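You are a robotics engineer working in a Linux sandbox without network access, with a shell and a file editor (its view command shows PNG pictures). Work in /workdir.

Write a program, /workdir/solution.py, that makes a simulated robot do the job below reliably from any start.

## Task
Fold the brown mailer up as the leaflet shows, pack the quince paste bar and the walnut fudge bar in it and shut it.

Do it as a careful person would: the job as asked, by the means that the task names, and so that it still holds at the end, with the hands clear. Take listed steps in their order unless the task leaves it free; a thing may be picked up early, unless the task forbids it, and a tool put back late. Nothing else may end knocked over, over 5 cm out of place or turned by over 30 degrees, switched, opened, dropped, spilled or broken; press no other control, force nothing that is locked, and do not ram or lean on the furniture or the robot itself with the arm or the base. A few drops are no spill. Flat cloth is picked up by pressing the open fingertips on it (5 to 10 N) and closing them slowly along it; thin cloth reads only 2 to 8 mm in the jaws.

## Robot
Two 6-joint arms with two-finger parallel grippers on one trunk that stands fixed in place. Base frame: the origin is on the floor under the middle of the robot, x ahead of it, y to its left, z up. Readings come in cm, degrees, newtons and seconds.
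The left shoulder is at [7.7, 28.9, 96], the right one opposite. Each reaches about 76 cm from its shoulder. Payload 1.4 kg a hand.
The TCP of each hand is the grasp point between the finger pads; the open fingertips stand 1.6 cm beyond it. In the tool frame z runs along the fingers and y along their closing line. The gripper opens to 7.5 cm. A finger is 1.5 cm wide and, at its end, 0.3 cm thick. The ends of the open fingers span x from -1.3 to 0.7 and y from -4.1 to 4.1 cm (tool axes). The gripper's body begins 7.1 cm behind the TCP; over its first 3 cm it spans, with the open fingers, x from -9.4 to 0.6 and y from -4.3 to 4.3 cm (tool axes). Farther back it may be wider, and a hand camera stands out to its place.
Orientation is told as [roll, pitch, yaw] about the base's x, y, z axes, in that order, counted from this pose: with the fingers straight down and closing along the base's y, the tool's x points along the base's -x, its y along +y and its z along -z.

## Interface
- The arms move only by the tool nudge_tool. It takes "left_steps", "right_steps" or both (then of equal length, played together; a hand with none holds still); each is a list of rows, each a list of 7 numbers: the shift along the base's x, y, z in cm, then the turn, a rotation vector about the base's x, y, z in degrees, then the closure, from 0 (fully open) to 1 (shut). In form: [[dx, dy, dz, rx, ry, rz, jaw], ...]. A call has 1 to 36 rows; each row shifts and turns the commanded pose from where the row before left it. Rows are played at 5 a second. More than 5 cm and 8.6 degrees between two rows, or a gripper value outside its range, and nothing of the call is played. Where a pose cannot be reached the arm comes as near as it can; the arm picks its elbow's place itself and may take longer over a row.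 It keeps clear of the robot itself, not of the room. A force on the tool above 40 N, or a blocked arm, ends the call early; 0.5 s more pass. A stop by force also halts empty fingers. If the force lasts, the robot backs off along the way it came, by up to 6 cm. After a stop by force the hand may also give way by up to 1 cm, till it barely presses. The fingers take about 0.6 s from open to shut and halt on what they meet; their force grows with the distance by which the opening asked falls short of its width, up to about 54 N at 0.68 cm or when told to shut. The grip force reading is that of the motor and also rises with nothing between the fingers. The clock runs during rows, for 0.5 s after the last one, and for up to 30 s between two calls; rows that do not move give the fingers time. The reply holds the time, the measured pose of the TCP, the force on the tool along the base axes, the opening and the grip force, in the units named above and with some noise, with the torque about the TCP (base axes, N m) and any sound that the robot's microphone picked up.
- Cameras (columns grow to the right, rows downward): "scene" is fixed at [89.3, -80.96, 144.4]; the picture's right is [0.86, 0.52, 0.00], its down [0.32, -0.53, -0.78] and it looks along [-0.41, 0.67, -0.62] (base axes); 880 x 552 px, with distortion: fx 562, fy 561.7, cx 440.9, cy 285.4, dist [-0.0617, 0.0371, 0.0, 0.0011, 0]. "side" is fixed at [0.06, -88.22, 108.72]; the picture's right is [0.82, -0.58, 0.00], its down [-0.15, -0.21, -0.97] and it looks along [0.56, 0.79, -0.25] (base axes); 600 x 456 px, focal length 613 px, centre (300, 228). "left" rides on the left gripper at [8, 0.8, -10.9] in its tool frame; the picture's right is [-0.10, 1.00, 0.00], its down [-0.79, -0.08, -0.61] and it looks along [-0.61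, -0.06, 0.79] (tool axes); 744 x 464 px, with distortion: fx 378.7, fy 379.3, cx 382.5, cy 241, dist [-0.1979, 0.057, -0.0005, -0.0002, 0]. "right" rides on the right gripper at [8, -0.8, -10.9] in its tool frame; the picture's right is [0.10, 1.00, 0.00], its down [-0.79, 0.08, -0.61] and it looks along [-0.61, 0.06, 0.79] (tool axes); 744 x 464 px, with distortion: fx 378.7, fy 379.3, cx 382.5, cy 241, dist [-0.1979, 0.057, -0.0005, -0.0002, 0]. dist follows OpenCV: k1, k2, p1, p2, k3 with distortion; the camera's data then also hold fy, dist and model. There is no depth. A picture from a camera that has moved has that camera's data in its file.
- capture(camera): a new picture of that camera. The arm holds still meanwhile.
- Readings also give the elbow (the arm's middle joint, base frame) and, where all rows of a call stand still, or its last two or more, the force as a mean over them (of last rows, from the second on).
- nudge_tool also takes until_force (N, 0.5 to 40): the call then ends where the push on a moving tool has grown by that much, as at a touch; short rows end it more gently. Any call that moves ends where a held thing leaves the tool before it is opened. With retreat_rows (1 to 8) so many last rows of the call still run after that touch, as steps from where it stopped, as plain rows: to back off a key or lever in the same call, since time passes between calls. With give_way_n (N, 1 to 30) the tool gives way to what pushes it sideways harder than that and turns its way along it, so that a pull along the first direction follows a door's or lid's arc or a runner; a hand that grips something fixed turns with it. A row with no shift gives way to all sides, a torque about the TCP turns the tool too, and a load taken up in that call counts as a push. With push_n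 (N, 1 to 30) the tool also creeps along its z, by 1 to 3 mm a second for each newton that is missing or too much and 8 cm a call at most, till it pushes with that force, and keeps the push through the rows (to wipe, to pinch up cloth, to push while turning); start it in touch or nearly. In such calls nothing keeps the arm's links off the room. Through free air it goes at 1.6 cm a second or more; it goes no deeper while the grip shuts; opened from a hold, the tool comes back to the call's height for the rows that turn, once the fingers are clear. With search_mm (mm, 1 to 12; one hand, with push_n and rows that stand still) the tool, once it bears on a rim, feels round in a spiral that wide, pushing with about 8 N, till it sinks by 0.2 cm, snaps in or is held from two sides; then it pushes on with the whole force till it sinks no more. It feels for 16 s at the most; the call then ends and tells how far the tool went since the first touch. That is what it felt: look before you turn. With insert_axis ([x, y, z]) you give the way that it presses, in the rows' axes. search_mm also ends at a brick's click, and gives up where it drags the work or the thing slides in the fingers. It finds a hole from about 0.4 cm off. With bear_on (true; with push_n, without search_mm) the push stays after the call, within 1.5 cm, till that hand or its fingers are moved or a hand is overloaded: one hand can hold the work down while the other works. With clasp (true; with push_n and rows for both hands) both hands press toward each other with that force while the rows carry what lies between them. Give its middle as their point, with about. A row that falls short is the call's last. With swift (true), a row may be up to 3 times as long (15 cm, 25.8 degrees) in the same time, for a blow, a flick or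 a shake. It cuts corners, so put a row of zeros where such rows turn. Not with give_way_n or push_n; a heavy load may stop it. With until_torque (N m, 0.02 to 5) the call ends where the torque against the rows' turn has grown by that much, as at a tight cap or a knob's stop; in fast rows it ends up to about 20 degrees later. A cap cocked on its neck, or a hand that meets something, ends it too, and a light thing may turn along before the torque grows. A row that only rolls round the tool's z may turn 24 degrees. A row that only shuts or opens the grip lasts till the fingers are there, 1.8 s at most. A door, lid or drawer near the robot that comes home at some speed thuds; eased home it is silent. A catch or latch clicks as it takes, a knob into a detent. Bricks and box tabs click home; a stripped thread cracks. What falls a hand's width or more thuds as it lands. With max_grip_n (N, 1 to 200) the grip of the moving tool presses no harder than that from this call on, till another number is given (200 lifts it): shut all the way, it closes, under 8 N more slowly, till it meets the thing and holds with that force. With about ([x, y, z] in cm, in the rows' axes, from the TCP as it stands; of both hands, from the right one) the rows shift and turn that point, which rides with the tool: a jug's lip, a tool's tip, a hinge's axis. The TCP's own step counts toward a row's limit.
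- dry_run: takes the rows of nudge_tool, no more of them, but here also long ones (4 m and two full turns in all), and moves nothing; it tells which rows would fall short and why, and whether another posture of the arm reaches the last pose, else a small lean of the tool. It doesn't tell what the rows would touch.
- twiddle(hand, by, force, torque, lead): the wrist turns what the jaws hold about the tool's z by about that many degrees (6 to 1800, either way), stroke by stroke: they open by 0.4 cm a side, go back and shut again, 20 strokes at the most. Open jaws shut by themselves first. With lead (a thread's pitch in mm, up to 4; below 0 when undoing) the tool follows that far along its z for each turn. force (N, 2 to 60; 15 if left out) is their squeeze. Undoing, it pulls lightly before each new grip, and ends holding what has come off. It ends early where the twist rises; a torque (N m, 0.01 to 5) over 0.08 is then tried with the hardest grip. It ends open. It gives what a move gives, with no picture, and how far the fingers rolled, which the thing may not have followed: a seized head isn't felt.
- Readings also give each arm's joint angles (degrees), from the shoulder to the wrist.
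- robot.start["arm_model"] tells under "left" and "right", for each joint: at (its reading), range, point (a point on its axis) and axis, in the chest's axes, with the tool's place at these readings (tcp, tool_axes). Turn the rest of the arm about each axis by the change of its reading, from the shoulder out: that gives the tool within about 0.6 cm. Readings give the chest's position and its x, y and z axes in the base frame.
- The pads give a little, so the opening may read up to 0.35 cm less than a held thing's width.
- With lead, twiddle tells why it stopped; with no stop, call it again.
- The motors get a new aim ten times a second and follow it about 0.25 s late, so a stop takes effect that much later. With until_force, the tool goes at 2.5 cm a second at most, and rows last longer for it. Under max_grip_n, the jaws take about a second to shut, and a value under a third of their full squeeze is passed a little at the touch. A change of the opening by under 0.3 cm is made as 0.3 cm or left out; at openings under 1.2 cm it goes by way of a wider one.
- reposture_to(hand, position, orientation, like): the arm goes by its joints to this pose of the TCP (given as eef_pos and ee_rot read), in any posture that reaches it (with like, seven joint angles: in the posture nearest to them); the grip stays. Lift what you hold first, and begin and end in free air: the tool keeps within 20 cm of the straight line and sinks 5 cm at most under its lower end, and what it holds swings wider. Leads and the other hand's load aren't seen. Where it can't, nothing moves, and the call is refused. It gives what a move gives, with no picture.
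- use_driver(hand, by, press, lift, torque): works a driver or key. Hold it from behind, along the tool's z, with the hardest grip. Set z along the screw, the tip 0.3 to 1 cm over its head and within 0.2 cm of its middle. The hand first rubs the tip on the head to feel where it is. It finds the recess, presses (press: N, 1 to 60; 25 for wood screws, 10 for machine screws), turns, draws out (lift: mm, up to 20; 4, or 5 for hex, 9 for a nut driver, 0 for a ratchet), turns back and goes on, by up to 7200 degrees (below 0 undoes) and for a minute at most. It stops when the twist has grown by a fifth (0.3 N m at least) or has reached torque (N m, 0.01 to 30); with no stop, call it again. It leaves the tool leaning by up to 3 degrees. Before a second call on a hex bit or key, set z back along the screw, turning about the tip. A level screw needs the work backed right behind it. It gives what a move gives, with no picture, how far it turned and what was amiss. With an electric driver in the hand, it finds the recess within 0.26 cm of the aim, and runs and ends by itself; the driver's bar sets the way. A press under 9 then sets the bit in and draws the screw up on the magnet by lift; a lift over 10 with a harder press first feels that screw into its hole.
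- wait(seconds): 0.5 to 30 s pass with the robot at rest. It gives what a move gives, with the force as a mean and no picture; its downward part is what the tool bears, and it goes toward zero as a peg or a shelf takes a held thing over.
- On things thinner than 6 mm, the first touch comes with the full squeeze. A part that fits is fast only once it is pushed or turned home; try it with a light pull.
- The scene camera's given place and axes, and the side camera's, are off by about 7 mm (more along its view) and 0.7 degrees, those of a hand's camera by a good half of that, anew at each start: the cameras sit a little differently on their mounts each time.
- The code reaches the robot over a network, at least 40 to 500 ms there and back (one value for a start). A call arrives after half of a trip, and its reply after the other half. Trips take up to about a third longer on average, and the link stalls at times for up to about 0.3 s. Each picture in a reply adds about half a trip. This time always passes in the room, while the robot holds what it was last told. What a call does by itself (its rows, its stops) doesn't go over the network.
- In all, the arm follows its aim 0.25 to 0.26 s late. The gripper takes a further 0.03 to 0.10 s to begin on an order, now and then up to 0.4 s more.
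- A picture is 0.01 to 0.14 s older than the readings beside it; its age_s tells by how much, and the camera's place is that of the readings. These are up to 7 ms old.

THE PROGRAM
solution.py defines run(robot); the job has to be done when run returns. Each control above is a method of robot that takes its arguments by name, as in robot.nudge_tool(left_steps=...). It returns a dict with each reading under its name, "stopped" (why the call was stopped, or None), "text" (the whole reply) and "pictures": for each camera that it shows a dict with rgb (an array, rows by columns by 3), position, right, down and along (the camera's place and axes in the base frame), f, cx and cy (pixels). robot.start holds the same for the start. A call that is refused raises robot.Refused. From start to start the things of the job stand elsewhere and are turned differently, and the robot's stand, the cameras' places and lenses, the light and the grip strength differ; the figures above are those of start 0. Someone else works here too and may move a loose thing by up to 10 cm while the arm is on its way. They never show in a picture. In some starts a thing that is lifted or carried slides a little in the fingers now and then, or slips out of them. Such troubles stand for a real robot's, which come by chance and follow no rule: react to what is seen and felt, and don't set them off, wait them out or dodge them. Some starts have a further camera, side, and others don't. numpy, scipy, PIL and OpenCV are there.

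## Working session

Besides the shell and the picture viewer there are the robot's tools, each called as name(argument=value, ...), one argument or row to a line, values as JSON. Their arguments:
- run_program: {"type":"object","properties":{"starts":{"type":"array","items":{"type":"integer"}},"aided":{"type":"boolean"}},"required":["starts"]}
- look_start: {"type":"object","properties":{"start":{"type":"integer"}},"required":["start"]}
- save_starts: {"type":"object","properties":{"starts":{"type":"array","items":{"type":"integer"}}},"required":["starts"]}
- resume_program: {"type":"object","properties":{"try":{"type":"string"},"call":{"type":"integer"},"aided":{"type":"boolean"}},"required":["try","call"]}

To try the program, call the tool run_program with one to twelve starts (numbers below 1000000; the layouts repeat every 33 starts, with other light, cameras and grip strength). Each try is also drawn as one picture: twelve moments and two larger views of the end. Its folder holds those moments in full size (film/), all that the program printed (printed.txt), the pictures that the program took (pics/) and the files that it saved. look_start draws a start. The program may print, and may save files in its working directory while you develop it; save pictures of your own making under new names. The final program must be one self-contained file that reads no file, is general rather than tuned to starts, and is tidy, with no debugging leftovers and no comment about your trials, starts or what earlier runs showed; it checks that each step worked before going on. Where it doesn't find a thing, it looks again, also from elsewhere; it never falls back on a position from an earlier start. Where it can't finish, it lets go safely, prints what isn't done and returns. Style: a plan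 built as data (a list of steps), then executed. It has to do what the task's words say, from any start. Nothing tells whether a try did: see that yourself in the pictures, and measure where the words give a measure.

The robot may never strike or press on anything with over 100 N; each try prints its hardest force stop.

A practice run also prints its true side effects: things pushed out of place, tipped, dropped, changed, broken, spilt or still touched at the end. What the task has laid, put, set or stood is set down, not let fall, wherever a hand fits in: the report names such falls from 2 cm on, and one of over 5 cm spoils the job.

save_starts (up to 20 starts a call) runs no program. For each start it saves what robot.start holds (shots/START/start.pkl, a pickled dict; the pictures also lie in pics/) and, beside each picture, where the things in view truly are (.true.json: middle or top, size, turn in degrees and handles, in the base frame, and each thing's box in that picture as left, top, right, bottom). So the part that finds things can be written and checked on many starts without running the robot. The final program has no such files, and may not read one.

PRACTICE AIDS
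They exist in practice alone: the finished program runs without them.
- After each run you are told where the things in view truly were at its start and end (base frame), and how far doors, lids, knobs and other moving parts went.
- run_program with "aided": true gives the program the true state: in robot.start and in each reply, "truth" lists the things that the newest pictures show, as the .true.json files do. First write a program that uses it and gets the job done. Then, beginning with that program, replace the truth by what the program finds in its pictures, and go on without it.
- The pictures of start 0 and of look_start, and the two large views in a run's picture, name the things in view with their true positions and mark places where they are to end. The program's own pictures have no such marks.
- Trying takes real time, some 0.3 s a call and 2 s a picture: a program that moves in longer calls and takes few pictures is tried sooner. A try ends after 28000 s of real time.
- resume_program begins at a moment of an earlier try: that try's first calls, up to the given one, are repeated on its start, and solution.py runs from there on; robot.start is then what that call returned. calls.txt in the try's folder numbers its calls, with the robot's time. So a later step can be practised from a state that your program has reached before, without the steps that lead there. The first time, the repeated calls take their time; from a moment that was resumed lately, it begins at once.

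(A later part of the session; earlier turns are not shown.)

View /workdir/view/s.jpg

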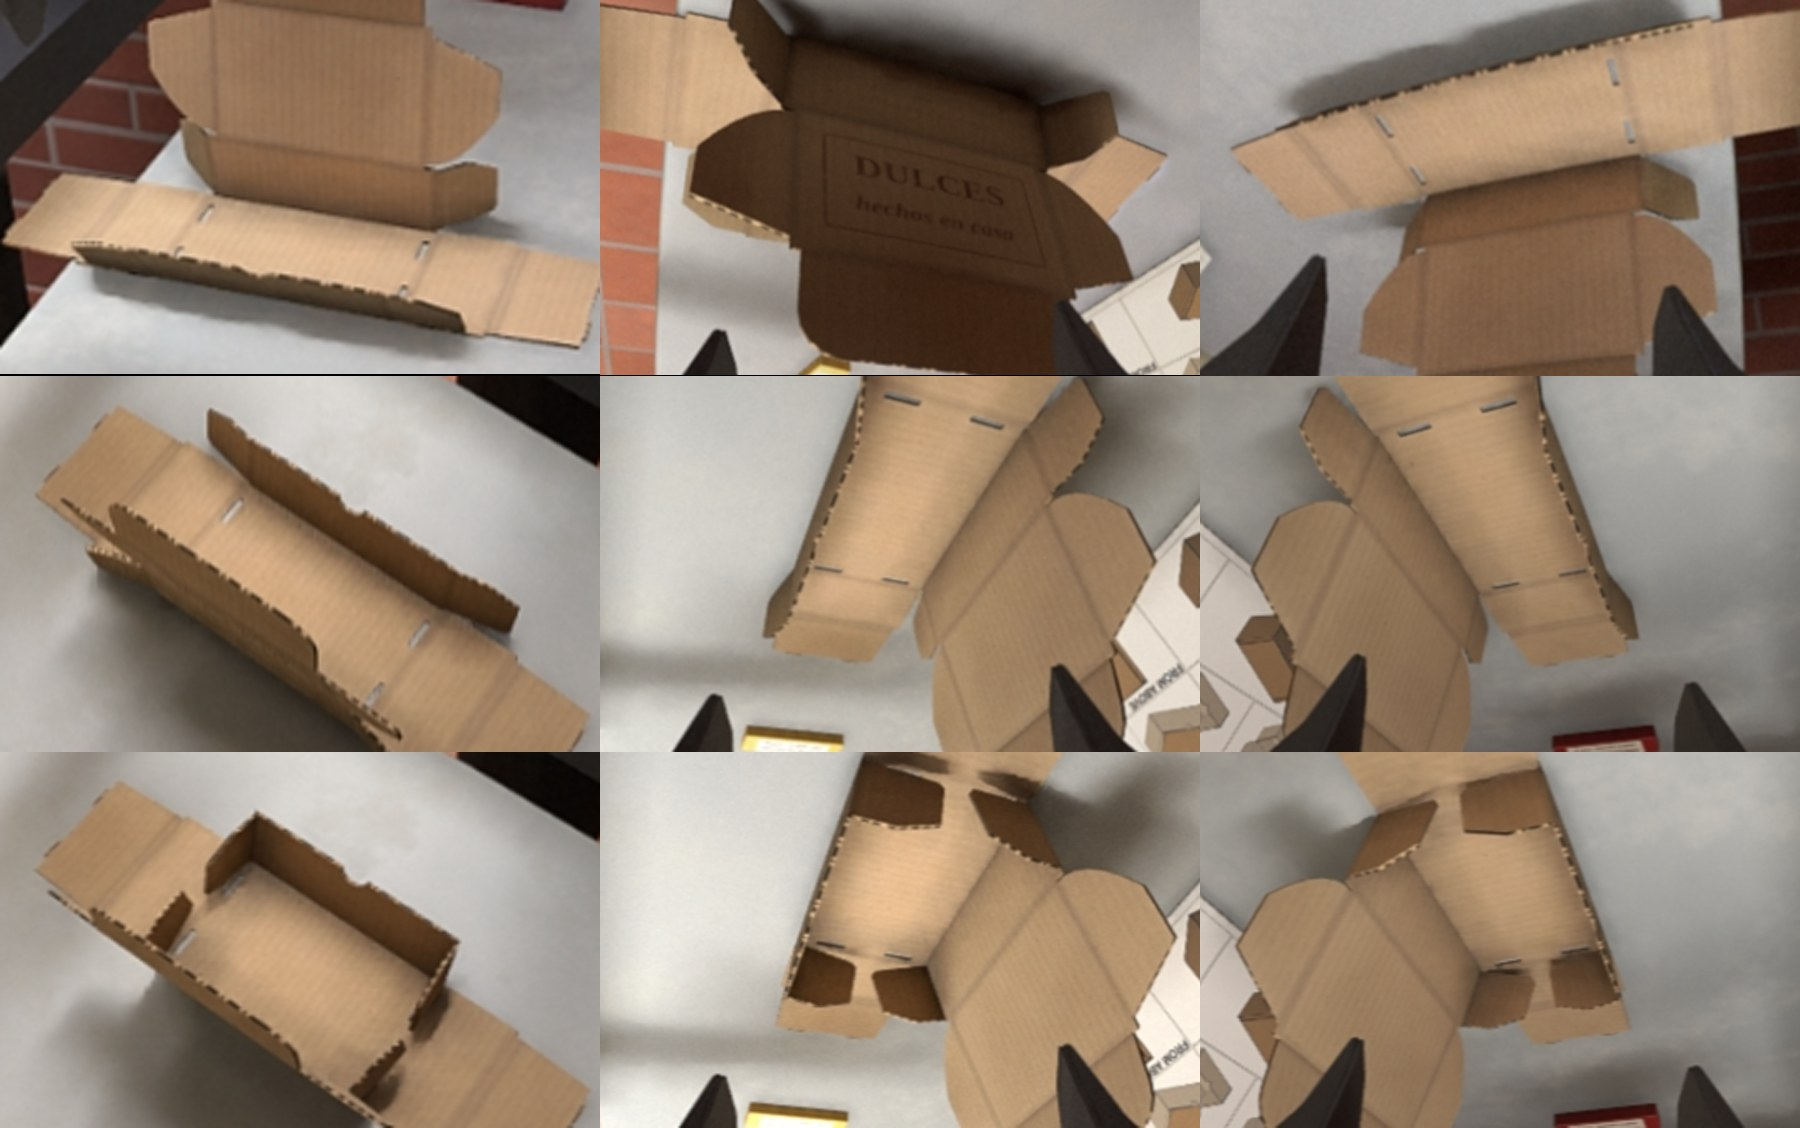

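```bash
cd /workdir; wc -l src/*.py dev/*.py dev/*.sh | grep -v cmd.py
```

```text
    84 src/10_base.py
    85 src/20_mailer.py
   149 src/30_arm.py
   305 src/40_sight.py
   185 src/50_body.py
    43 src/55_looking.py
   440 src/60_skills.py
   183 src/65_bars.py
   112 src/70_lid.py
    79 src/80_plan.py
    17 dev/bars0.py
    51 dev/clr.py
    11 dev/dry.py
    28 dev/fake.py
    14 dev/fr.py
    17 dev/geo.py
   133 dev/h.py
    13 dev/mont.py
     5 dev/off.py
    11 dev/pic.py
    18 dev/pre.py
    18 dev/rect.py
    16 dev/rect2.py
    38 dev/rep.py
     8 dev/res.py
    18 dev/show.py
     6 dev/snap.py
    15 dev/summ.py
    14 dev/t_bar.py
    14 dev/t_drag.py
    45 dev/templ.py
    17 dev/tops.py
    14 dev/two.py
    14 dev/v0.py
     0 dev/x.py
     5 dev/go.sh
     4 dev/lg.sh
     2 dev/mk.sh
  2232 total
```

```bash
cd /workdir; cat src/10_base.py src/20_mailer.py src/30_arm.py
```

```text
"""Fold the brown mailer, pack the two bars in it and shut it.

Lengths are in cm, angles in degrees, forces in N. The mailer's own axes are u (to its right), v (toward its lid)
and z (up from the table). A filter fits a hinged model of the mailer to its outline in the pictures and learns
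the errors of the arms and cameras along with it. PLAN, at the end, lists the steps and the check on each.
"""
from contextlib import suppress
from copy import copy
from dataclasses import dataclass, field, replace
from functools import partial
from itertools import product
from typing import Callable

import cv2
import numpy as np
from scipy.ndimage import map_coordinates
from scipy.spatial.transform import Rotation

TABLE = 74.0
HANDS = ("left", "right")
SIDE = {"left": -1, "right": 1}
OTHER = {"left": "right", "right": "left"}
UP = np.array([0.0, 0.0, 1.0])


class Trouble(Exception):
    """A step did not go as it should."""


# ---------------------------------------------------------------- geometry

def vec(*values):
    return np.array(values, float)


def unit(vector):
    return vector / (np.linalg.norm(vector, axis=-1, keepdims=True) + 1e-12)


def sin(degrees):
    return np.sin(np.radians(degrees))


def cos(degrees):
    return np.cos(np.radians(degrees))


def turn(vector):
    return cv2.Rodrigues(np.radians(np.asarray(vector, float)))[0]


def turn_between(first, second):
    return Rotation.from_matrix(second @ first.T).as_rotvec(degrees=True)


def pose(position, axes):
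    matrix = np.eye(4)
    matrix[:3, :3], matrix[:3, 3] = axes, position
    return matrix


def swing(pivot, vector):
    """The motion that turns about a point."""
    axes = turn(vector)
    return pose(pivot - axes @ pivot, axes)


def shifted(error):
    """The motion by a shift and a turn, given as six numbers."""
    return pose(error[:3], turn(error[3:6]))


def carry(matrix, points):
    return np.asarray(points, float) @ matrix[:3, :3].T + matrix[:3, 3]


def squared(axes):
    left, _, right = np.linalg.svd(np.asarray(axes, float))
    return left @ right


def wrap(degrees):
    return (degrees + 180) % 360 - 180


# ---------------------------------------------------------------- the mailer

BOARD = 0.3
CREASE_STIFFNESS = 0.028        # N cm per degree, for each cm of crease


def both_halves(half):
    return half + [(-u, v) for u, v in reversed(half)]


@dataclass
class Panel:
    """A piece of the flat blank, hinged to its parent along u or v; `out` points away from the hinge."""
    parent: str
    hinge: float
    out: tuple
    corners: list

    def __post_init__(self):
        self.out = vec(*self.out, 0)
        self.axis = np.cross(self.out, UP)
        self.pivot = self.out * self.hinge + UP * BOARD / 2
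        corners = np.array([(u, v, BOARD / 2) for u, v in self.corners])
        if np.cross(corners, np.roll(corners, -1, 0))[:, 2].sum() < 0:
            corners = corners[::-1]
        outward = corners @ self.out
        self.reach = outward.max() - self.hinge
        self.stiffness = CREASE_STIFFNESS * np.ptp(corners[outward < outward.min() + 0.01] @ self.axis)
        rim, along = [], []
        for a, b in zip(corners, np.roll(corners, -1, 0)):
            count = max(1, round(np.linalg.norm(b - a) / 0.45))
            rim += [a + (b - a) * (i + 0.5) / count for i in range(count)]
            along += [unit(b - a)] * count
        self.rim, self.along = np.array(rim), np.array(along)


def blank():
    panels = {
        "floor": Panel(None, 0, (0, 1), both_halves([(9.32, -5.65), (9.32, 5.65)])),
        "front wall": Panel("floor", 5.65, (0, -1), both_halves(
            [(0.3, -10.75), (0.85, -11.15), (1.07, -11.78), (9, -11.78), (9, -5.65)])),
        "back wall": Panel("floor", 5.65, (0, 1), both_halves([(9, 5.65), (9, 11.76)])),
        "lid": Panel("back wall", 11.76, (0, 1), both_halves([(8.22, 11.76), (8.22, 22.7)])),
        "tuck flap": Panel("lid", 22.7, (0, 1), both_halves(
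            [(7.72, 22.7), (7.72, 26.2), (7.44, 27.2), (6.7, 27.93), (5.72, 28.22)])),
    }
    ear = [(9, 5.97), (13.9, 5.97), (14.2, 6.25), (14.2, 10.03), (11.75, 11.39), (9, 11.59)]
    inner = [(16.1, 5.39), (22, 5.1), (22, 4.05), (22.27, 3.85), (22.27, 2.1), (22, 1.9)]
    wing = [(8.22, 12), (9.4, 12.36), (10.6, 13.1), (12.05, 14.72), (13.38, 16.75), (13.38, 20.3), (8.22, 22.1)]
    for side, s in SIDE.items():
        for name, parent, hinge, corners in (
                ("front ear", "front wall", 9, [(u, -v) for u, v in ear]),
                ("back ear", "back wall", 9, ear),
                ("outer wall", "floor", 9.32, [(9.32, -5.8), (15.42, -5.8), (15.42, 5.8), (9.32, 5.8)]),
                ("wall top", f"{side} outer wall", 15.42, [(15.42, -5.42), (16.1, -5.4), (16.1, 5.4), (15.42, 5.42)]),
                ("inner wall", f"{side} wall top", 16.1, inner + [(u, -v) for u, v in reversed(inner)]),
                ("wing", "lid", 8.22, wing)):
            panels[f"{side} {name}"] = Panel(parent, hinge, (s, 0), [(s * u, v) for u, v in corners])
    return panels


PANELS = blank()
CREASES = list(PANELS)[1:]


def panel_poses(place, angles):
    """Where each panel is carried to, for the mailer at (x, y, yaw) with these crease angles."""
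    poses = {"floor": pose((place[0], place[1], TABLE), turn(UP * place[2]))}
    for name, angle in zip(CREASES, angles):
        panel = PANELS[name]
        poses[name] = poses[panel.parent] @ swing(panel.pivot, panel.axis * angle)
    return poses


def hangs_on(name):
    """The creases between the floor and this panel."""
    return [] if name == "floor" else [name] + hangs_on(PANELS[name].parent)



def is_card(point):
    """Whether a point of the flat blank's plane lies on the blank or close by it."""
    return any(cv2.pointPolygonTest(panel.rim[:, :2].astype(np.float32), tuple(point[:2]), True) > -0.8
               for panel in PANELS.values())

# ---------------------------------------------------------------- the arms

TIP = vec(0, 0, 1.6)
CAMERA = vec(8, 0, -10.9)
FULL_OPENING = 7.5
FINGERS_DOWN = np.diag([-1.0, 1.0, -1.0])
JOINTS = [0, 1, 3, 4, 5, 6]
STIFFNESS = vec(80, 80, 80, 10, 10, 10)             # N m per radian
STRENGTH = vec(11.5, 11.5, 11.5, 2.8, 2.8, 2.8)     # N m
FLEX = 0.07                                         # the links' share in a joint's give, which its reading misses
FRICTION = vec(0.25, 0.6, 0.55, 0.5, 0.35, 0.3)     # degrees by which a joint trails its command
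BALL = unit(np.array(list(product((-1, 0, 1), repeat=3)), float))
# An arm's flaws: joint offsets, its foot's shift and turn, its camera's shift and turn.
FLAW_SPREAD = vec(1.5, 1.5, 1.5, 3, 3, 3, 1, 0.7, 0.5, 0.4, 0.4, 0.4, 0.3, 0.3, 0.3, 0.4, 0.4, 0.4)


def block(xs, ys, zs):
    return np.array(list(product(xs, ys, zs)), float)


def hand_parts(opening):
    """The fingers, the gripper's body, the wrist and the camera, each given by its corners in the tool's axes."""
    blade = [(0.7, 0, 1.6), (0.7, 0.3, 1.6), (-0.7, 0, 1.6), (-0.7, 0.3, 1.6), (-4.5, 0, -2), (-4.5, 1.2, -2)]
    finger = np.vstack([blade, block((0.9, -9), (0, 2.5), (-4.7, -6.5))]) + (0, opening / 2, 0)
    return [finger, finger * (1, -1, 1), block((0.9, -9.4), (-4.5, 4.5), (-6, -9)),
            block((-1.3, -7.3), (-3, 3), (-9, -24)), block((-1, 10), (-1.8, 1.8), (-9.5, -13.5))]


class Arm:
    """One arm: its kinematics, its last readings and its last command."""

    def __init__(self, name, start):
        model, chest = start["arm_model"][name], np.array(start["chest position"])
        self.name = name
        self.zero = np.array(model["at"])[JOINTS]
        self.limits = np.array(model["range"])[JOINTS].T
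        self.points = np.array(model["point"])[JOINTS] + chest
        self.axes = unit(np.array(model["axis"])[JOINTS])
        self.tool = pose(np.array(model["tcp"]) + chest, squared(np.array(model["tool_axes"]).T))
        self.flaws, self.asked = np.zeros(len(FLAW_SPREAD)), np.array(start[f"{name}_joint angles"])[JOINTS]
        self.read(start)
        self.jaw = round(1 - self.opening / FULL_OPENING, 2)
        self.take_as_commanded()
        self.adrift = False

    def read(self, reply):
        tilt = Rotation.from_euler("xyz", reply[f"{self.name}_ee_rot"], degrees=True).as_matrix()
        joints = np.array(reply[f"{self.name}_joint angles"])[JOINTS]
        self.joints = joints - FLEX * (self.asked - joints)
        self.flex = self.chain(self.joints)[0] @ np.linalg.inv(self.chain(joints)[0])
        self.reading = self.flex @ pose(reply[f"{self.name}_eef_pos"], tilt @ FINGERS_DOWN)
        self.opening = reply[f"{self.name}_width"]
        self.force = np.array(reply[f"{self.name}_ft_force"])

    def take_as_commanded(self):
        self.command, self.goal, self.asked, self.lead = self.reading, self.joints, self.joints, np.zeros(6)
        self.aim = Aim(self.tip(), self.true_pose()[:3, :3], self.jaw)

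    def chain(self, joints):
        """The tool's pose, and a point on each joint's axis with that axis."""
        motion, points, axes = np.eye(4), [], []
        for point, axis, angle in zip(self.points, self.axes, joints - self.zero):
            points.append(motion[:3, :3] @ point + motion[:3, 3])
            axes.append(motion[:3, :3] @ axis)
            motion = motion @ swing(point, axis * angle)
        return motion @ self.tool, np.array(points), np.array(axes)

    def foot(self, flaws):
        return pose(flaws[6:9], np.eye(3)) @ swing(self.points[0], flaws[9:12])

    def correction(self, joints, flaws):
        """The motion from where the tool is read to where it is."""
        return self.foot(flaws) @ self.chain(joints + flaws[:6])[0] @ np.linalg.inv(self.chain(joints)[0])

    def true_pose(self):
        return self.correction(self.joints, self.flaws) @ self.reading

    def tip(self, at=TIP):
        return carry(self.true_pose(), at)

    def parts(self, whole):
        """Points on the hand's convex parts and, for the whole arm, on its links."""
        shares, tool = np.linspace(0, 1, 6)[:, None, None, None], self.true_pose()
        parts = [carry(tool, (part[:, None] * shares + part * (1 - shares)).reshape(-1, 3))
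                 for part in hand_parts(self.opening)]
        points = self.chain(self.joints + self.flaws[:6])[1]
        links = [(np.linspace(a, b, 4)[:, None] + 4.8 * BALL).reshape(-1, 3) for a, b in zip(points[:4], points[1:])]
        return parts + links if whole else parts[:3]

    def solve(self, target, joints):
        """The joint readings that bring the tool truly to a pose, and by how far they miss it."""
        target = np.linalg.inv(self.foot(self.flaws)) @ target
        for _ in range(40):
            tool, points, axes = self.chain(joints + self.flaws[:6])
            gap = np.r_[target[:3, 3] - tool[:3, 3], 20 * np.radians(turn_between(tool[:3, :3], target[:3, :3]))]
            if np.linalg.norm(gap) < 0.005:
                break
            slope = np.vstack([np.cross(axes, tool[:3, 3] - points).T, 20 * axes.T])
            step = np.degrees(np.linalg.solve(slope.T @ slope + 0.5 * np.eye(6), slope.T @ gap))
            joints = np.clip(joints + step * min(1, 20 / abs(step).max()), self.limits[0] + 1, self.limits[1] - 1)
        return joints, np.linalg.norm(gap)

    def posture(self, aim):
        """Like solve, but from an easy posture that faces the aim."""
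        x, y, _ = carry(aim.pose(), (0, 0, -18)) - self.points[0]
        easy = vec(self.zero[0], 15, 85, 50, 90, 0)
        now = self.chain(easy)[0][:3, 3] - self.points[0]
        easy[0] += self.axes[0, 2] * np.degrees(np.arctan2(y, x) - np.arctan2(now[1], now[0]))
        for share in (1 / 3, 2 / 3, 1):
            tool = self.chain(easy + self.flaws[:6])[0]
            easy, miss = self.solve(Aim(carry(tool, TIP), tool[:3, :3], 0).toward(aim, share).pose(), easy)
        return easy, miss

    def command_for(self, aim):
        """The joint angles to ask for, to take the arm on to an aim: they lead it by its friction and give."""
        goal, miss = self.solve(aim.pose(), self.goal)
        if miss > 0.5:
            raise Trouble(f"the {self.name} hand cannot reach {np.round(aim.point, 1)}")
        self.lead = np.clip(self.lead + 2 * (goal - self.goal), -FRICTION, FRICTION)
        self.goal = goal
        tool, points, axes = self.chain(goal)
        torque = np.cross(axes, carry(tool, aim.at) - points) @ aim.force / 100
        torque /= max(1, abs(torque / STRENGTH).max())
        return goal + self.lead + (1 + FLEX) * np.degrees(torque / STIFFNESS)


@dataclass
class Aim:
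    """Where a point of the tool is to be, how the tool stands, the jaws' closure and the push at that point."""
    point: np.ndarray
    axes: np.ndarray
    jaw: float
    force: np.ndarray = field(default_factory=lambda: np.zeros(3))
    at: np.ndarray = field(default_factory=TIP.copy)

    def pose(self):
        return pose(self.point - self.axes @ self.at, self.axes)

    def toward(self, other, share):
        def mix(a, b):
            return a + (b - a) * share
        return Aim(mix(carry(self.pose(), other.at), other.point),
                   turn(turn_between(self.axes, other.axes) * share) @ self.axes,
                   mix(self.jaw, other.jaw), mix(self.force, other.force), other.at)

    def moved(self, shift, force=(0, 0, 0)):
        return replace(self, point=self.point + shift, force=vec(*force))
```

```bash
cd /workdir; cat src/40_sight.py
```

```text
# ---------------------------------------------------------------- seeing

# How a colour differs from the table's: the rise of its warmth, and the rise and fall of its greenness.
COLOURS = {"brown": ((0, 0.4), (-0.15, -0.09, 0.09, 0.15)),
           "red": ((0.3, 0.6), (-3, -2, -0.3, -0.2)),
           "yellow": ((0.3, 0.55), (0.07, 0.12, 2, 3))}


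class Picture:
    """A picture with its camera's lens and place, what the arms hide in it, and its colours."""

    def __init__(self, camera, shot, belief):
        self.camera = camera
        self.reading = pose(shot["position"], squared(np.stack([shot["right"], shot["down"], shot["along"]], 1)))
        if camera in HANDS:
            self.arm = copy(belief.arms[camera])
            self.reading = self.arm.flex @ self.reading
        self.focal = vec(shot["f"], shot.get("fy", shot["f"]))
        self.centre = vec(shot["cx"], shot["cy"])
        self.dist = np.asarray(shot.get("dist", np.zeros(5)), float)
        self.smooth = cv2.GaussianBlur(shot["rgb"].astype(np.float32), (0, 0), 0.8)
        self.place = belief.camera_place(self, belief.state)
        self.hidden = self.covered([part for arm in belief.arms.values() for part in arm.parts(arm.name != camera)], 13)
        red, green, blue = np.moveaxis(np.log(self.smooth / self.table_colour() + 0.02), -1, 0)
        self.warmth, self.greenness = red - blue, green - (red + blue) / 2

    def project(self, points, place=None):
        place = self.place if place is None else place
        seen = (points - place[:3, 3]) @ place[:3, :3]
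        flat = np.clip(seen[..., :2] / np.maximum(seen[..., 2:], 0.5), -3, 3)
        x, y = flat[..., 0], flat[..., 1]
        k1, k2, p1, p2 = self.dist[:4]
        r2 = np.minimum(x * x + y * y, 3)
        radial = 1 + k1 * r2 + k2 * r2 * r2
        return np.stack([x * radial + 2 * p1 * x * y + p2 * (r2 + 2 * x * x),
                         y * radial + p1 * (r2 + 2 * y * y) + 2 * p2 * x * y], -1) * self.focal + self.centre

    def covered(self, solids, margin=1):
        """The pixels behind convex solids, each given by points on it."""
        mask = np.zeros(self.smooth.shape[:2], np.uint8)
        for points in solids:
            points = points[(points - self.place[:3, 3]) @ self.place[:3, 2] > 2]
            if len(points) > 2:
                fill(mask, cv2.convexHull(self.project(points).astype(np.float32)))
        return cv2.dilate(mask, np.ones((margin, margin), np.uint8))

    def outline(self, poses):
        """The pixels behind the mailer."""
        mask = np.zeros(self.smooth.shape[:2], np.uint8)
        for name, face in product(PANELS, (-1, 1)):
            fill(mask, self.project(carry(poses[name], PANELS[name].rim + UP * face * BOARD / 2)))
        return mask

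    def table_colour(self):
        pixels = self.project(np.mgrid[22:66:1.5, -55:55:1.5, TABLE:TABLE + 1].reshape(3, -1).T)
        pixels = pixels[sample(self.hidden, pixels, 1) == 0].astype(int)
        colours = self.smooth[pixels[:, 1], pixels[:, 0]] + 1
        warmth = np.log(colours[:, 0] / colours[:, 2])
        plain = (abs(warmth) < 0.33) & (colours.mean(1) > 50) & (colours.max(1) < 250)
        if plain.sum() < 10:
            return vec(150, 150, 150)
        grey = colours[plain & (warmth < np.percentile(warmth[plain], 20) + 0.1)]
        return np.median(grey / grey.mean(1, keepdims=True), 0) * 150

    def likeness(self, colour):
        """How much each pixel has this colour, from 0 to 1; not a number where the arms hide it."""
        warm, green = COLOURS[colour]
        like = np.interp(self.warmth, warm, (0, 1)) * np.interp(self.greenness, green, (0, 1, 1, 0))
        return np.where(self.hidden, np.nan, like).astype(np.float32)


def sample(image, pixels, outside=0.0, order=1):
    return map_coordinates(image, [pixels[..., 1], pixels[..., 0]], order=order, cval=outside, output=np.float32)


def fill(mask, pixels):
    cv2.fillPoly(mask, [np.round(pixels * 4).astype(np.int32)], 1, shift=2)


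def search(views, middle, span, steps, rounds):
    """The place (x, y, yaw) at which a thing best matches its colour, and how well, from 0 to 1.

    Each view is a picture, its likeness to the colour, points that should have the colour and points that should not.
    """
    def match(places):
        total, seen = np.zeros((2, len(places))), np.zeros((2, len(places)))
        spin, shift = np.exp(1j * np.radians(places[:, 2:])), places[:, :1] + 1j * places[:, 1:2]
        for picture, like, *groups in views:
            for i, points in enumerate(groups):
                flat = (points[:, 0] + 1j * points[:, 1]) * spin + shift
                world = np.stack([flat.real, flat.imag, np.broadcast_to(TABLE + points[:, 2], flat.shape)], -1)
                values = sample(like, picture.project(world), np.nan, 0)
                total[i] += np.nansum(values - 0.5, 1) / len(points)
                seen[i] += np.isfinite(values).mean(1)
        return total[0] / (seen[0] + 0.15) - total[1] / (seen[1] + 0.15)

    def grid(span, steps):
        return np.array(list(product(*[step * np.arange(-(half // step), half // step + 1)
                                       for half, step in zip(span, steps)])))

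    places, steps = middle + grid(span, steps), vec(*steps)
    for _ in range(rounds):
        scores = np.concatenate([match(part) for part in np.array_split(places, 1 + len(places) // 2000)])
        order, steps = np.argsort(-scores), steps / 2
        best = places[order[0]], scores[order[0]]
        places = np.unique((places[order[:12], None] + grid(steps * 1.01, steps)).reshape(-1, 3), axis=0)
    return best


class Belief:
    """What is known, and how well, of the arms' flaws, the scene camera, the mailer's place and its creases."""
    FLAWS = {"left": slice(0, 18), "right": slice(18, 36)}
    SCENE, PLACE, ANGLES = slice(36, 42), slice(42, 45), slice(45, 61)
    JITTER = {"left": slice(61, 67), "right": slice(67, 73), "scene": slice(73, 79)}

    def __init__(self, arms):
        self.arms = arms
        spread = np.r_[FLAW_SPREAD, FLAW_SPREAD, [0.8] * 6, [2, 2, 3], [0.2] * len(CREASES), [0.1] * 18]
        self.state, self.doubt = np.zeros(len(spread)), np.diag(spread ** 2)
        self.jitter, self.tally = 1.0, {}

    @property
    def place(self):
        return self.state[self.PLACE]

    def index(self, crease):
        return self.ANGLES.start + CREASES.index(crease)

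    def angle(self, crease):
        return self.state[self.index(crease)]

    def spread(self, crease):
        return self.doubt[self.index(crease), self.index(crease)] ** 0.5

    def poses(self, state=None):
        state = self.state if state is None else state
        return panel_poses(state[self.PLACE], state[self.ANGLES])

    def reset(self, where, values, spread):
        """Forget some of the state and put a guess in its stead."""
        self.state[where] = values
        self.doubt[where, :] = self.doubt[:, where] = 0
        index = np.arange(len(self.state))[where]
        self.doubt[index, index] = np.square(spread)

    def guess(self, crease, angle, spread):
        self.reset(self.index(crease), angle, spread)

    def loosen(self, shift, yaw):
        self.doubt[self.PLACE, self.PLACE] += np.diag(vec(shift, shift, yaw) ** 2)

    def settle(self):
        """Stop learning the errors of the arms and cameras, which the flat blank shows best."""
        self.reset(slice(0, 42), self.state[:42].copy(), 0.001)
        self.jitter = 2.0

    def camera_place(self, picture, state):
        jitter = shifted(state[self.JITTER[picture.camera]])
        if picture.camera not in HANDS:
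            return picture.reading @ shifted(state[self.SCENE]) @ jitter
        flaws = state[self.FLAWS[picture.camera]]
        return picture.arm.correction(picture.arm.joints, flaws) @ picture.reading @ shifted(flaws[12:]) @ jitter

    def camera_slope(self, picture, state):
        """How the camera shifts and turns with each number of the state."""
        slope, numbers = np.zeros((6, len(state))), np.arange(len(state))
        here = self.camera_place(picture, state)
        for i in np.r_[numbers[self.FLAWS.get(picture.camera, self.SCENE)], numbers[self.JITTER[picture.camera]]]:
            there = self.camera_place(picture, state + 0.1 * (numbers == i))
            slope[:, i] = 10 * np.r_[there[:3, 3] - here[:3, 3], np.radians(turn_between(here[:3, :3], there[:3, :3]))]
        return slope

    def find(self, pictures, span, steps):
        """Search around the believed place for the mailer as it is now folded."""
        poses, views = self.poses(), []
        to_floor = np.linalg.inv(poses["floor"])
        inner, outer = (np.vstack([carry(poses[name], (panel.rim + np.cross(panel.along, UP) * gap)[1::4])
                                   for name, panel in PANELS.items() if panel.reach > 2]) for gap in (-1.3, 1.6))
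        flat = abs(self.state[self.ANGLES]).max() < 10
        for picture in pictures:
            free = np.array([not is_card(point) for point in carry(to_floor, outer)]) if flat \
                else sample(picture.outline(poses), picture.project(outer)) == 0
            views.append((picture, picture.likeness("brown"), carry(to_floor, inner[::2]), carry(to_floor, outer[free])))
        self.reset(self.PLACE, search(views, self.place, span, steps, 4)[0], (1, 1, 3))

    def edge_slopes(self, picture, camera_slope, poses, points, owners, normals):
        """By how many pixels each edge point moves outward with each number of the state."""
        pixels = picture.project(points)
        pull = np.stack([((picture.project(points + 0.01 * axis) - pixels) * normals).sum(1) * 100
                         for axis in np.eye(3)], 1)
        slopes = -np.c_[pull, np.cross(points - picture.place[:3, 3], pull)] @ camera_slope
        slopes[:, self.PLACE] = np.c_[pull[:, :2], np.radians(np.cross(points - poses["floor"][:3, 3], pull)[:, 2])]
        for name in set(owners):
            own = owners == name
            for crease in hangs_on(name):
                pivot, axis = carry(poses[crease], PANELS[crease].pivot), poses[crease][:3, :3] @ PANELS[crease].axis
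                slopes[own, self.index(crease)] = np.radians(np.cross(points[own] - pivot, pull[own]) @ axis)
        return slopes

    def fit(self, pictures):
        """Fit the state to the mailer's outline. Gives it with its doubt, and per panel the edge points seen and met."""
        for camera, where in self.JITTER.items():
            self.reset(where, 0, self.jitter * (0.2 if camera == "scene" else 1) * np.repeat((0.07, 0.12), 3))
        state, sure = self.state.copy(), np.linalg.inv(self.doubt)
        views = [(picture, picture.likeness("brown"), self.camera_slope(picture, state)) for picture in pictures]
        for reach in (48, 32, 20, 12, 8, 5, 4, 3):
            poses, edges = self.poses(state), []
            for picture, card, camera_slope in views:
                picture.place = self.camera_place(picture, state)
                points, owners, pixels, normals = silhouette(picture, poses)
                slopes = self.edge_slopes(picture, camera_slope, poses, points, owners, normals)
                leeway = np.minimum(reach, 3 + 3 * np.sqrt(((slopes @ self.doubt) * slopes).sum(1)))
                edges.append((owners, slopes, *find_edges(card, pixels, normals, leeway)))
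            owners, slopes, offsets, clear, found = map(np.concatenate, zip(*edges))
            start = state.copy()
            for softness in np.geomspace(max(1, reach / 2), max(0.8, reach / 10), 6):
                misses = offsets - slopes @ (state - start)
                weights = found / (1 + (misses / softness) ** 2) / max(2, reach / 4) ** 2
                evidence = (slopes.T * weights) @ slopes
                state = start + np.linalg.solve(sure + evidence,
                                                slopes.T @ (weights * offsets) + sure @ (self.state - start))
        met = found & (abs(misses) < 2)
        tally = {name: vec(clear[owners == name].sum(), met[owners == name].sum()) for name in PANELS}
        return state, np.linalg.inv(sure + evidence), tally

    def learn(self, pictures):
        """Take up what the pictures show, if the mailer's outline is met in them."""
        state, doubt, self.tally = self.fit(pictures)
        seen, met = sum(self.tally.values())
        if met < max(50, 0.6 * seen):
            return False
        self.accept(state, doubt)
        return True

    def accept(self, state, doubt):
        self.state, self.doubt = state, (doubt + doubt.T) / 2
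        for name, arm in self.arms.items():
            arm.flaws = state[self.FLAWS[name]].copy()

    def see_fingertips(self, picture):
        """Learn how a hand's camera sits on its mount from where it shows the two fingertips."""
        mount = np.arange(len(self.state))[self.FLAWS[picture.camera]][12:]
        for side in (-1, 1):
            corner = carry(picture.arm.reading, (0.62, side * (picture.arm.opening / 2 + 0.1), 1.58))
            expected = picture.project(corner, picture.reading @ shifted(self.state[mount]))
            seen = find_fingertip(picture, expected)
            if seen is None:
                continue
            slopes = np.zeros((2, len(self.state)))
            for i, change in zip(mount, 0.1 * np.eye(6)):
                moved = picture.project(corner, picture.reading @ shifted(self.state[mount] + change))
                slopes[:, i] = 10 * (moved - expected)
            doubt = slopes @ self.doubt @ slopes.T + 2.5 ** 2 * np.eye(2)
            if (seen - expected) @ np.linalg.solve(doubt, seen - expected) < 12:
                gain = self.doubt @ slopes.T @ np.linalg.inv(doubt)
                self.accept(self.state + gain @ (seen - expected), self.doubt - gain @ slopes @ self.doubt)


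def silhouette(picture, poses):
    """The mailer's edges that stand against the background: points, panels, pixels and outward normals."""
    points, owners, alongs, outs = [], [], [], []
    for (name, panel), face in product(PANELS.items(), (-1, 1)):
        axes, rim = poses[name][:3, :3], carry(poses[name], panel.rim + UP * face * BOARD / 2)
        out, sight = np.cross(panel.along, UP) @ axes.T, rim - picture.place[:3, 3]
        keep = ((sight * out).sum(1) * (sight @ axes[:, 2] * face) < 0) & (sight @ picture.place[:3, 2] > 3)
        points.append(rim[keep])
        owners += [name] * keep.sum()
        alongs.append(panel.along[keep] @ axes.T)
        outs.append(out[keep] + axes[:, 2] * face)
    points, alongs, outs = np.vstack(points), np.vstack(alongs), np.vstack(outs)
    pixels = picture.project(points)
    normals = unit(picture.project(points + 0.05 * alongs) - pixels) @ [[0, 1], [-1, 0]]
    normals *= np.sign(((picture.project(points + 0.05 * outs) - pixels) * normals).sum(1, keepdims=True))
    free = sample(picture.outline(poses), pixels[:, None] + normals[:, None] * [[2.5], [4.5]], 1).max(1) < 0.5
    return points[free], np.array(owners)[free], pixels[free], normals[free]


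def find_edges(card, pixels, normals, leeway):
    """Along each normal, the offset of the likeliest step from card to background; whether in view; whether found."""
    reach = int(leeway.max(initial=1)) + 5
    steps = np.arange(-reach, reach + 1)
    line = sample(card, pixels[:, None] + steps[:, None] * normals[:, None], np.nan)
    drop = (line[:, :-6] + line[:, 1:-5] + line[:, 2:-4] - line[:, 4:-2] - line[:, 5:-1] - line[:, 6:]) / 3
    steps, rows = steps[3:-3], np.arange(len(pixels))
    clear = np.isfinite(drop[:, reach - 3])
    drop = np.nan_to_num(drop)
    best = np.argmax(drop * np.clip(1 - 0.4 * (steps / leeway[:, None]) ** 2, 0, 1), 1).clip(1, len(steps) - 2)
    before, peak, after = drop[rows, best - 1], drop[rows, best], drop[rows, best + 1]
    offsets = steps[best] + np.clip(0.5 * (before - after) / np.minimum(before - 2 * peak + after, -1e-3), -1, 1)
    return offsets, clear, (peak > 0.35) & (abs(offsets) <= leeway)


def find_fingertip(picture, expected):
    """The top of the dark finger near a pixel, or None."""
    x, y = (expected - 25).astype(int)
    patch = picture.smooth[y:y + 60, x:x + 51].max(2)
    dark, behind = np.percentile(patch[50:], 15), np.percentile(patch[:8], 20)
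    _, labels = cv2.connectedComponents((patch < (dark + behind) / 2).astype(np.uint8))
    rows, columns = np.nonzero(labels == np.bincount(labels[-1][labels[-1] > 0], minlength=2).argmax())
    if behind < dark + 35 or not len(rows) or rows.min() == 0 or np.ptp(columns[rows <= rows.min() + 3]) > 12:
        return None
    return vec(x + columns[rows <= rows.min() + 2].mean(), y + rows.min() - 0.5)
```

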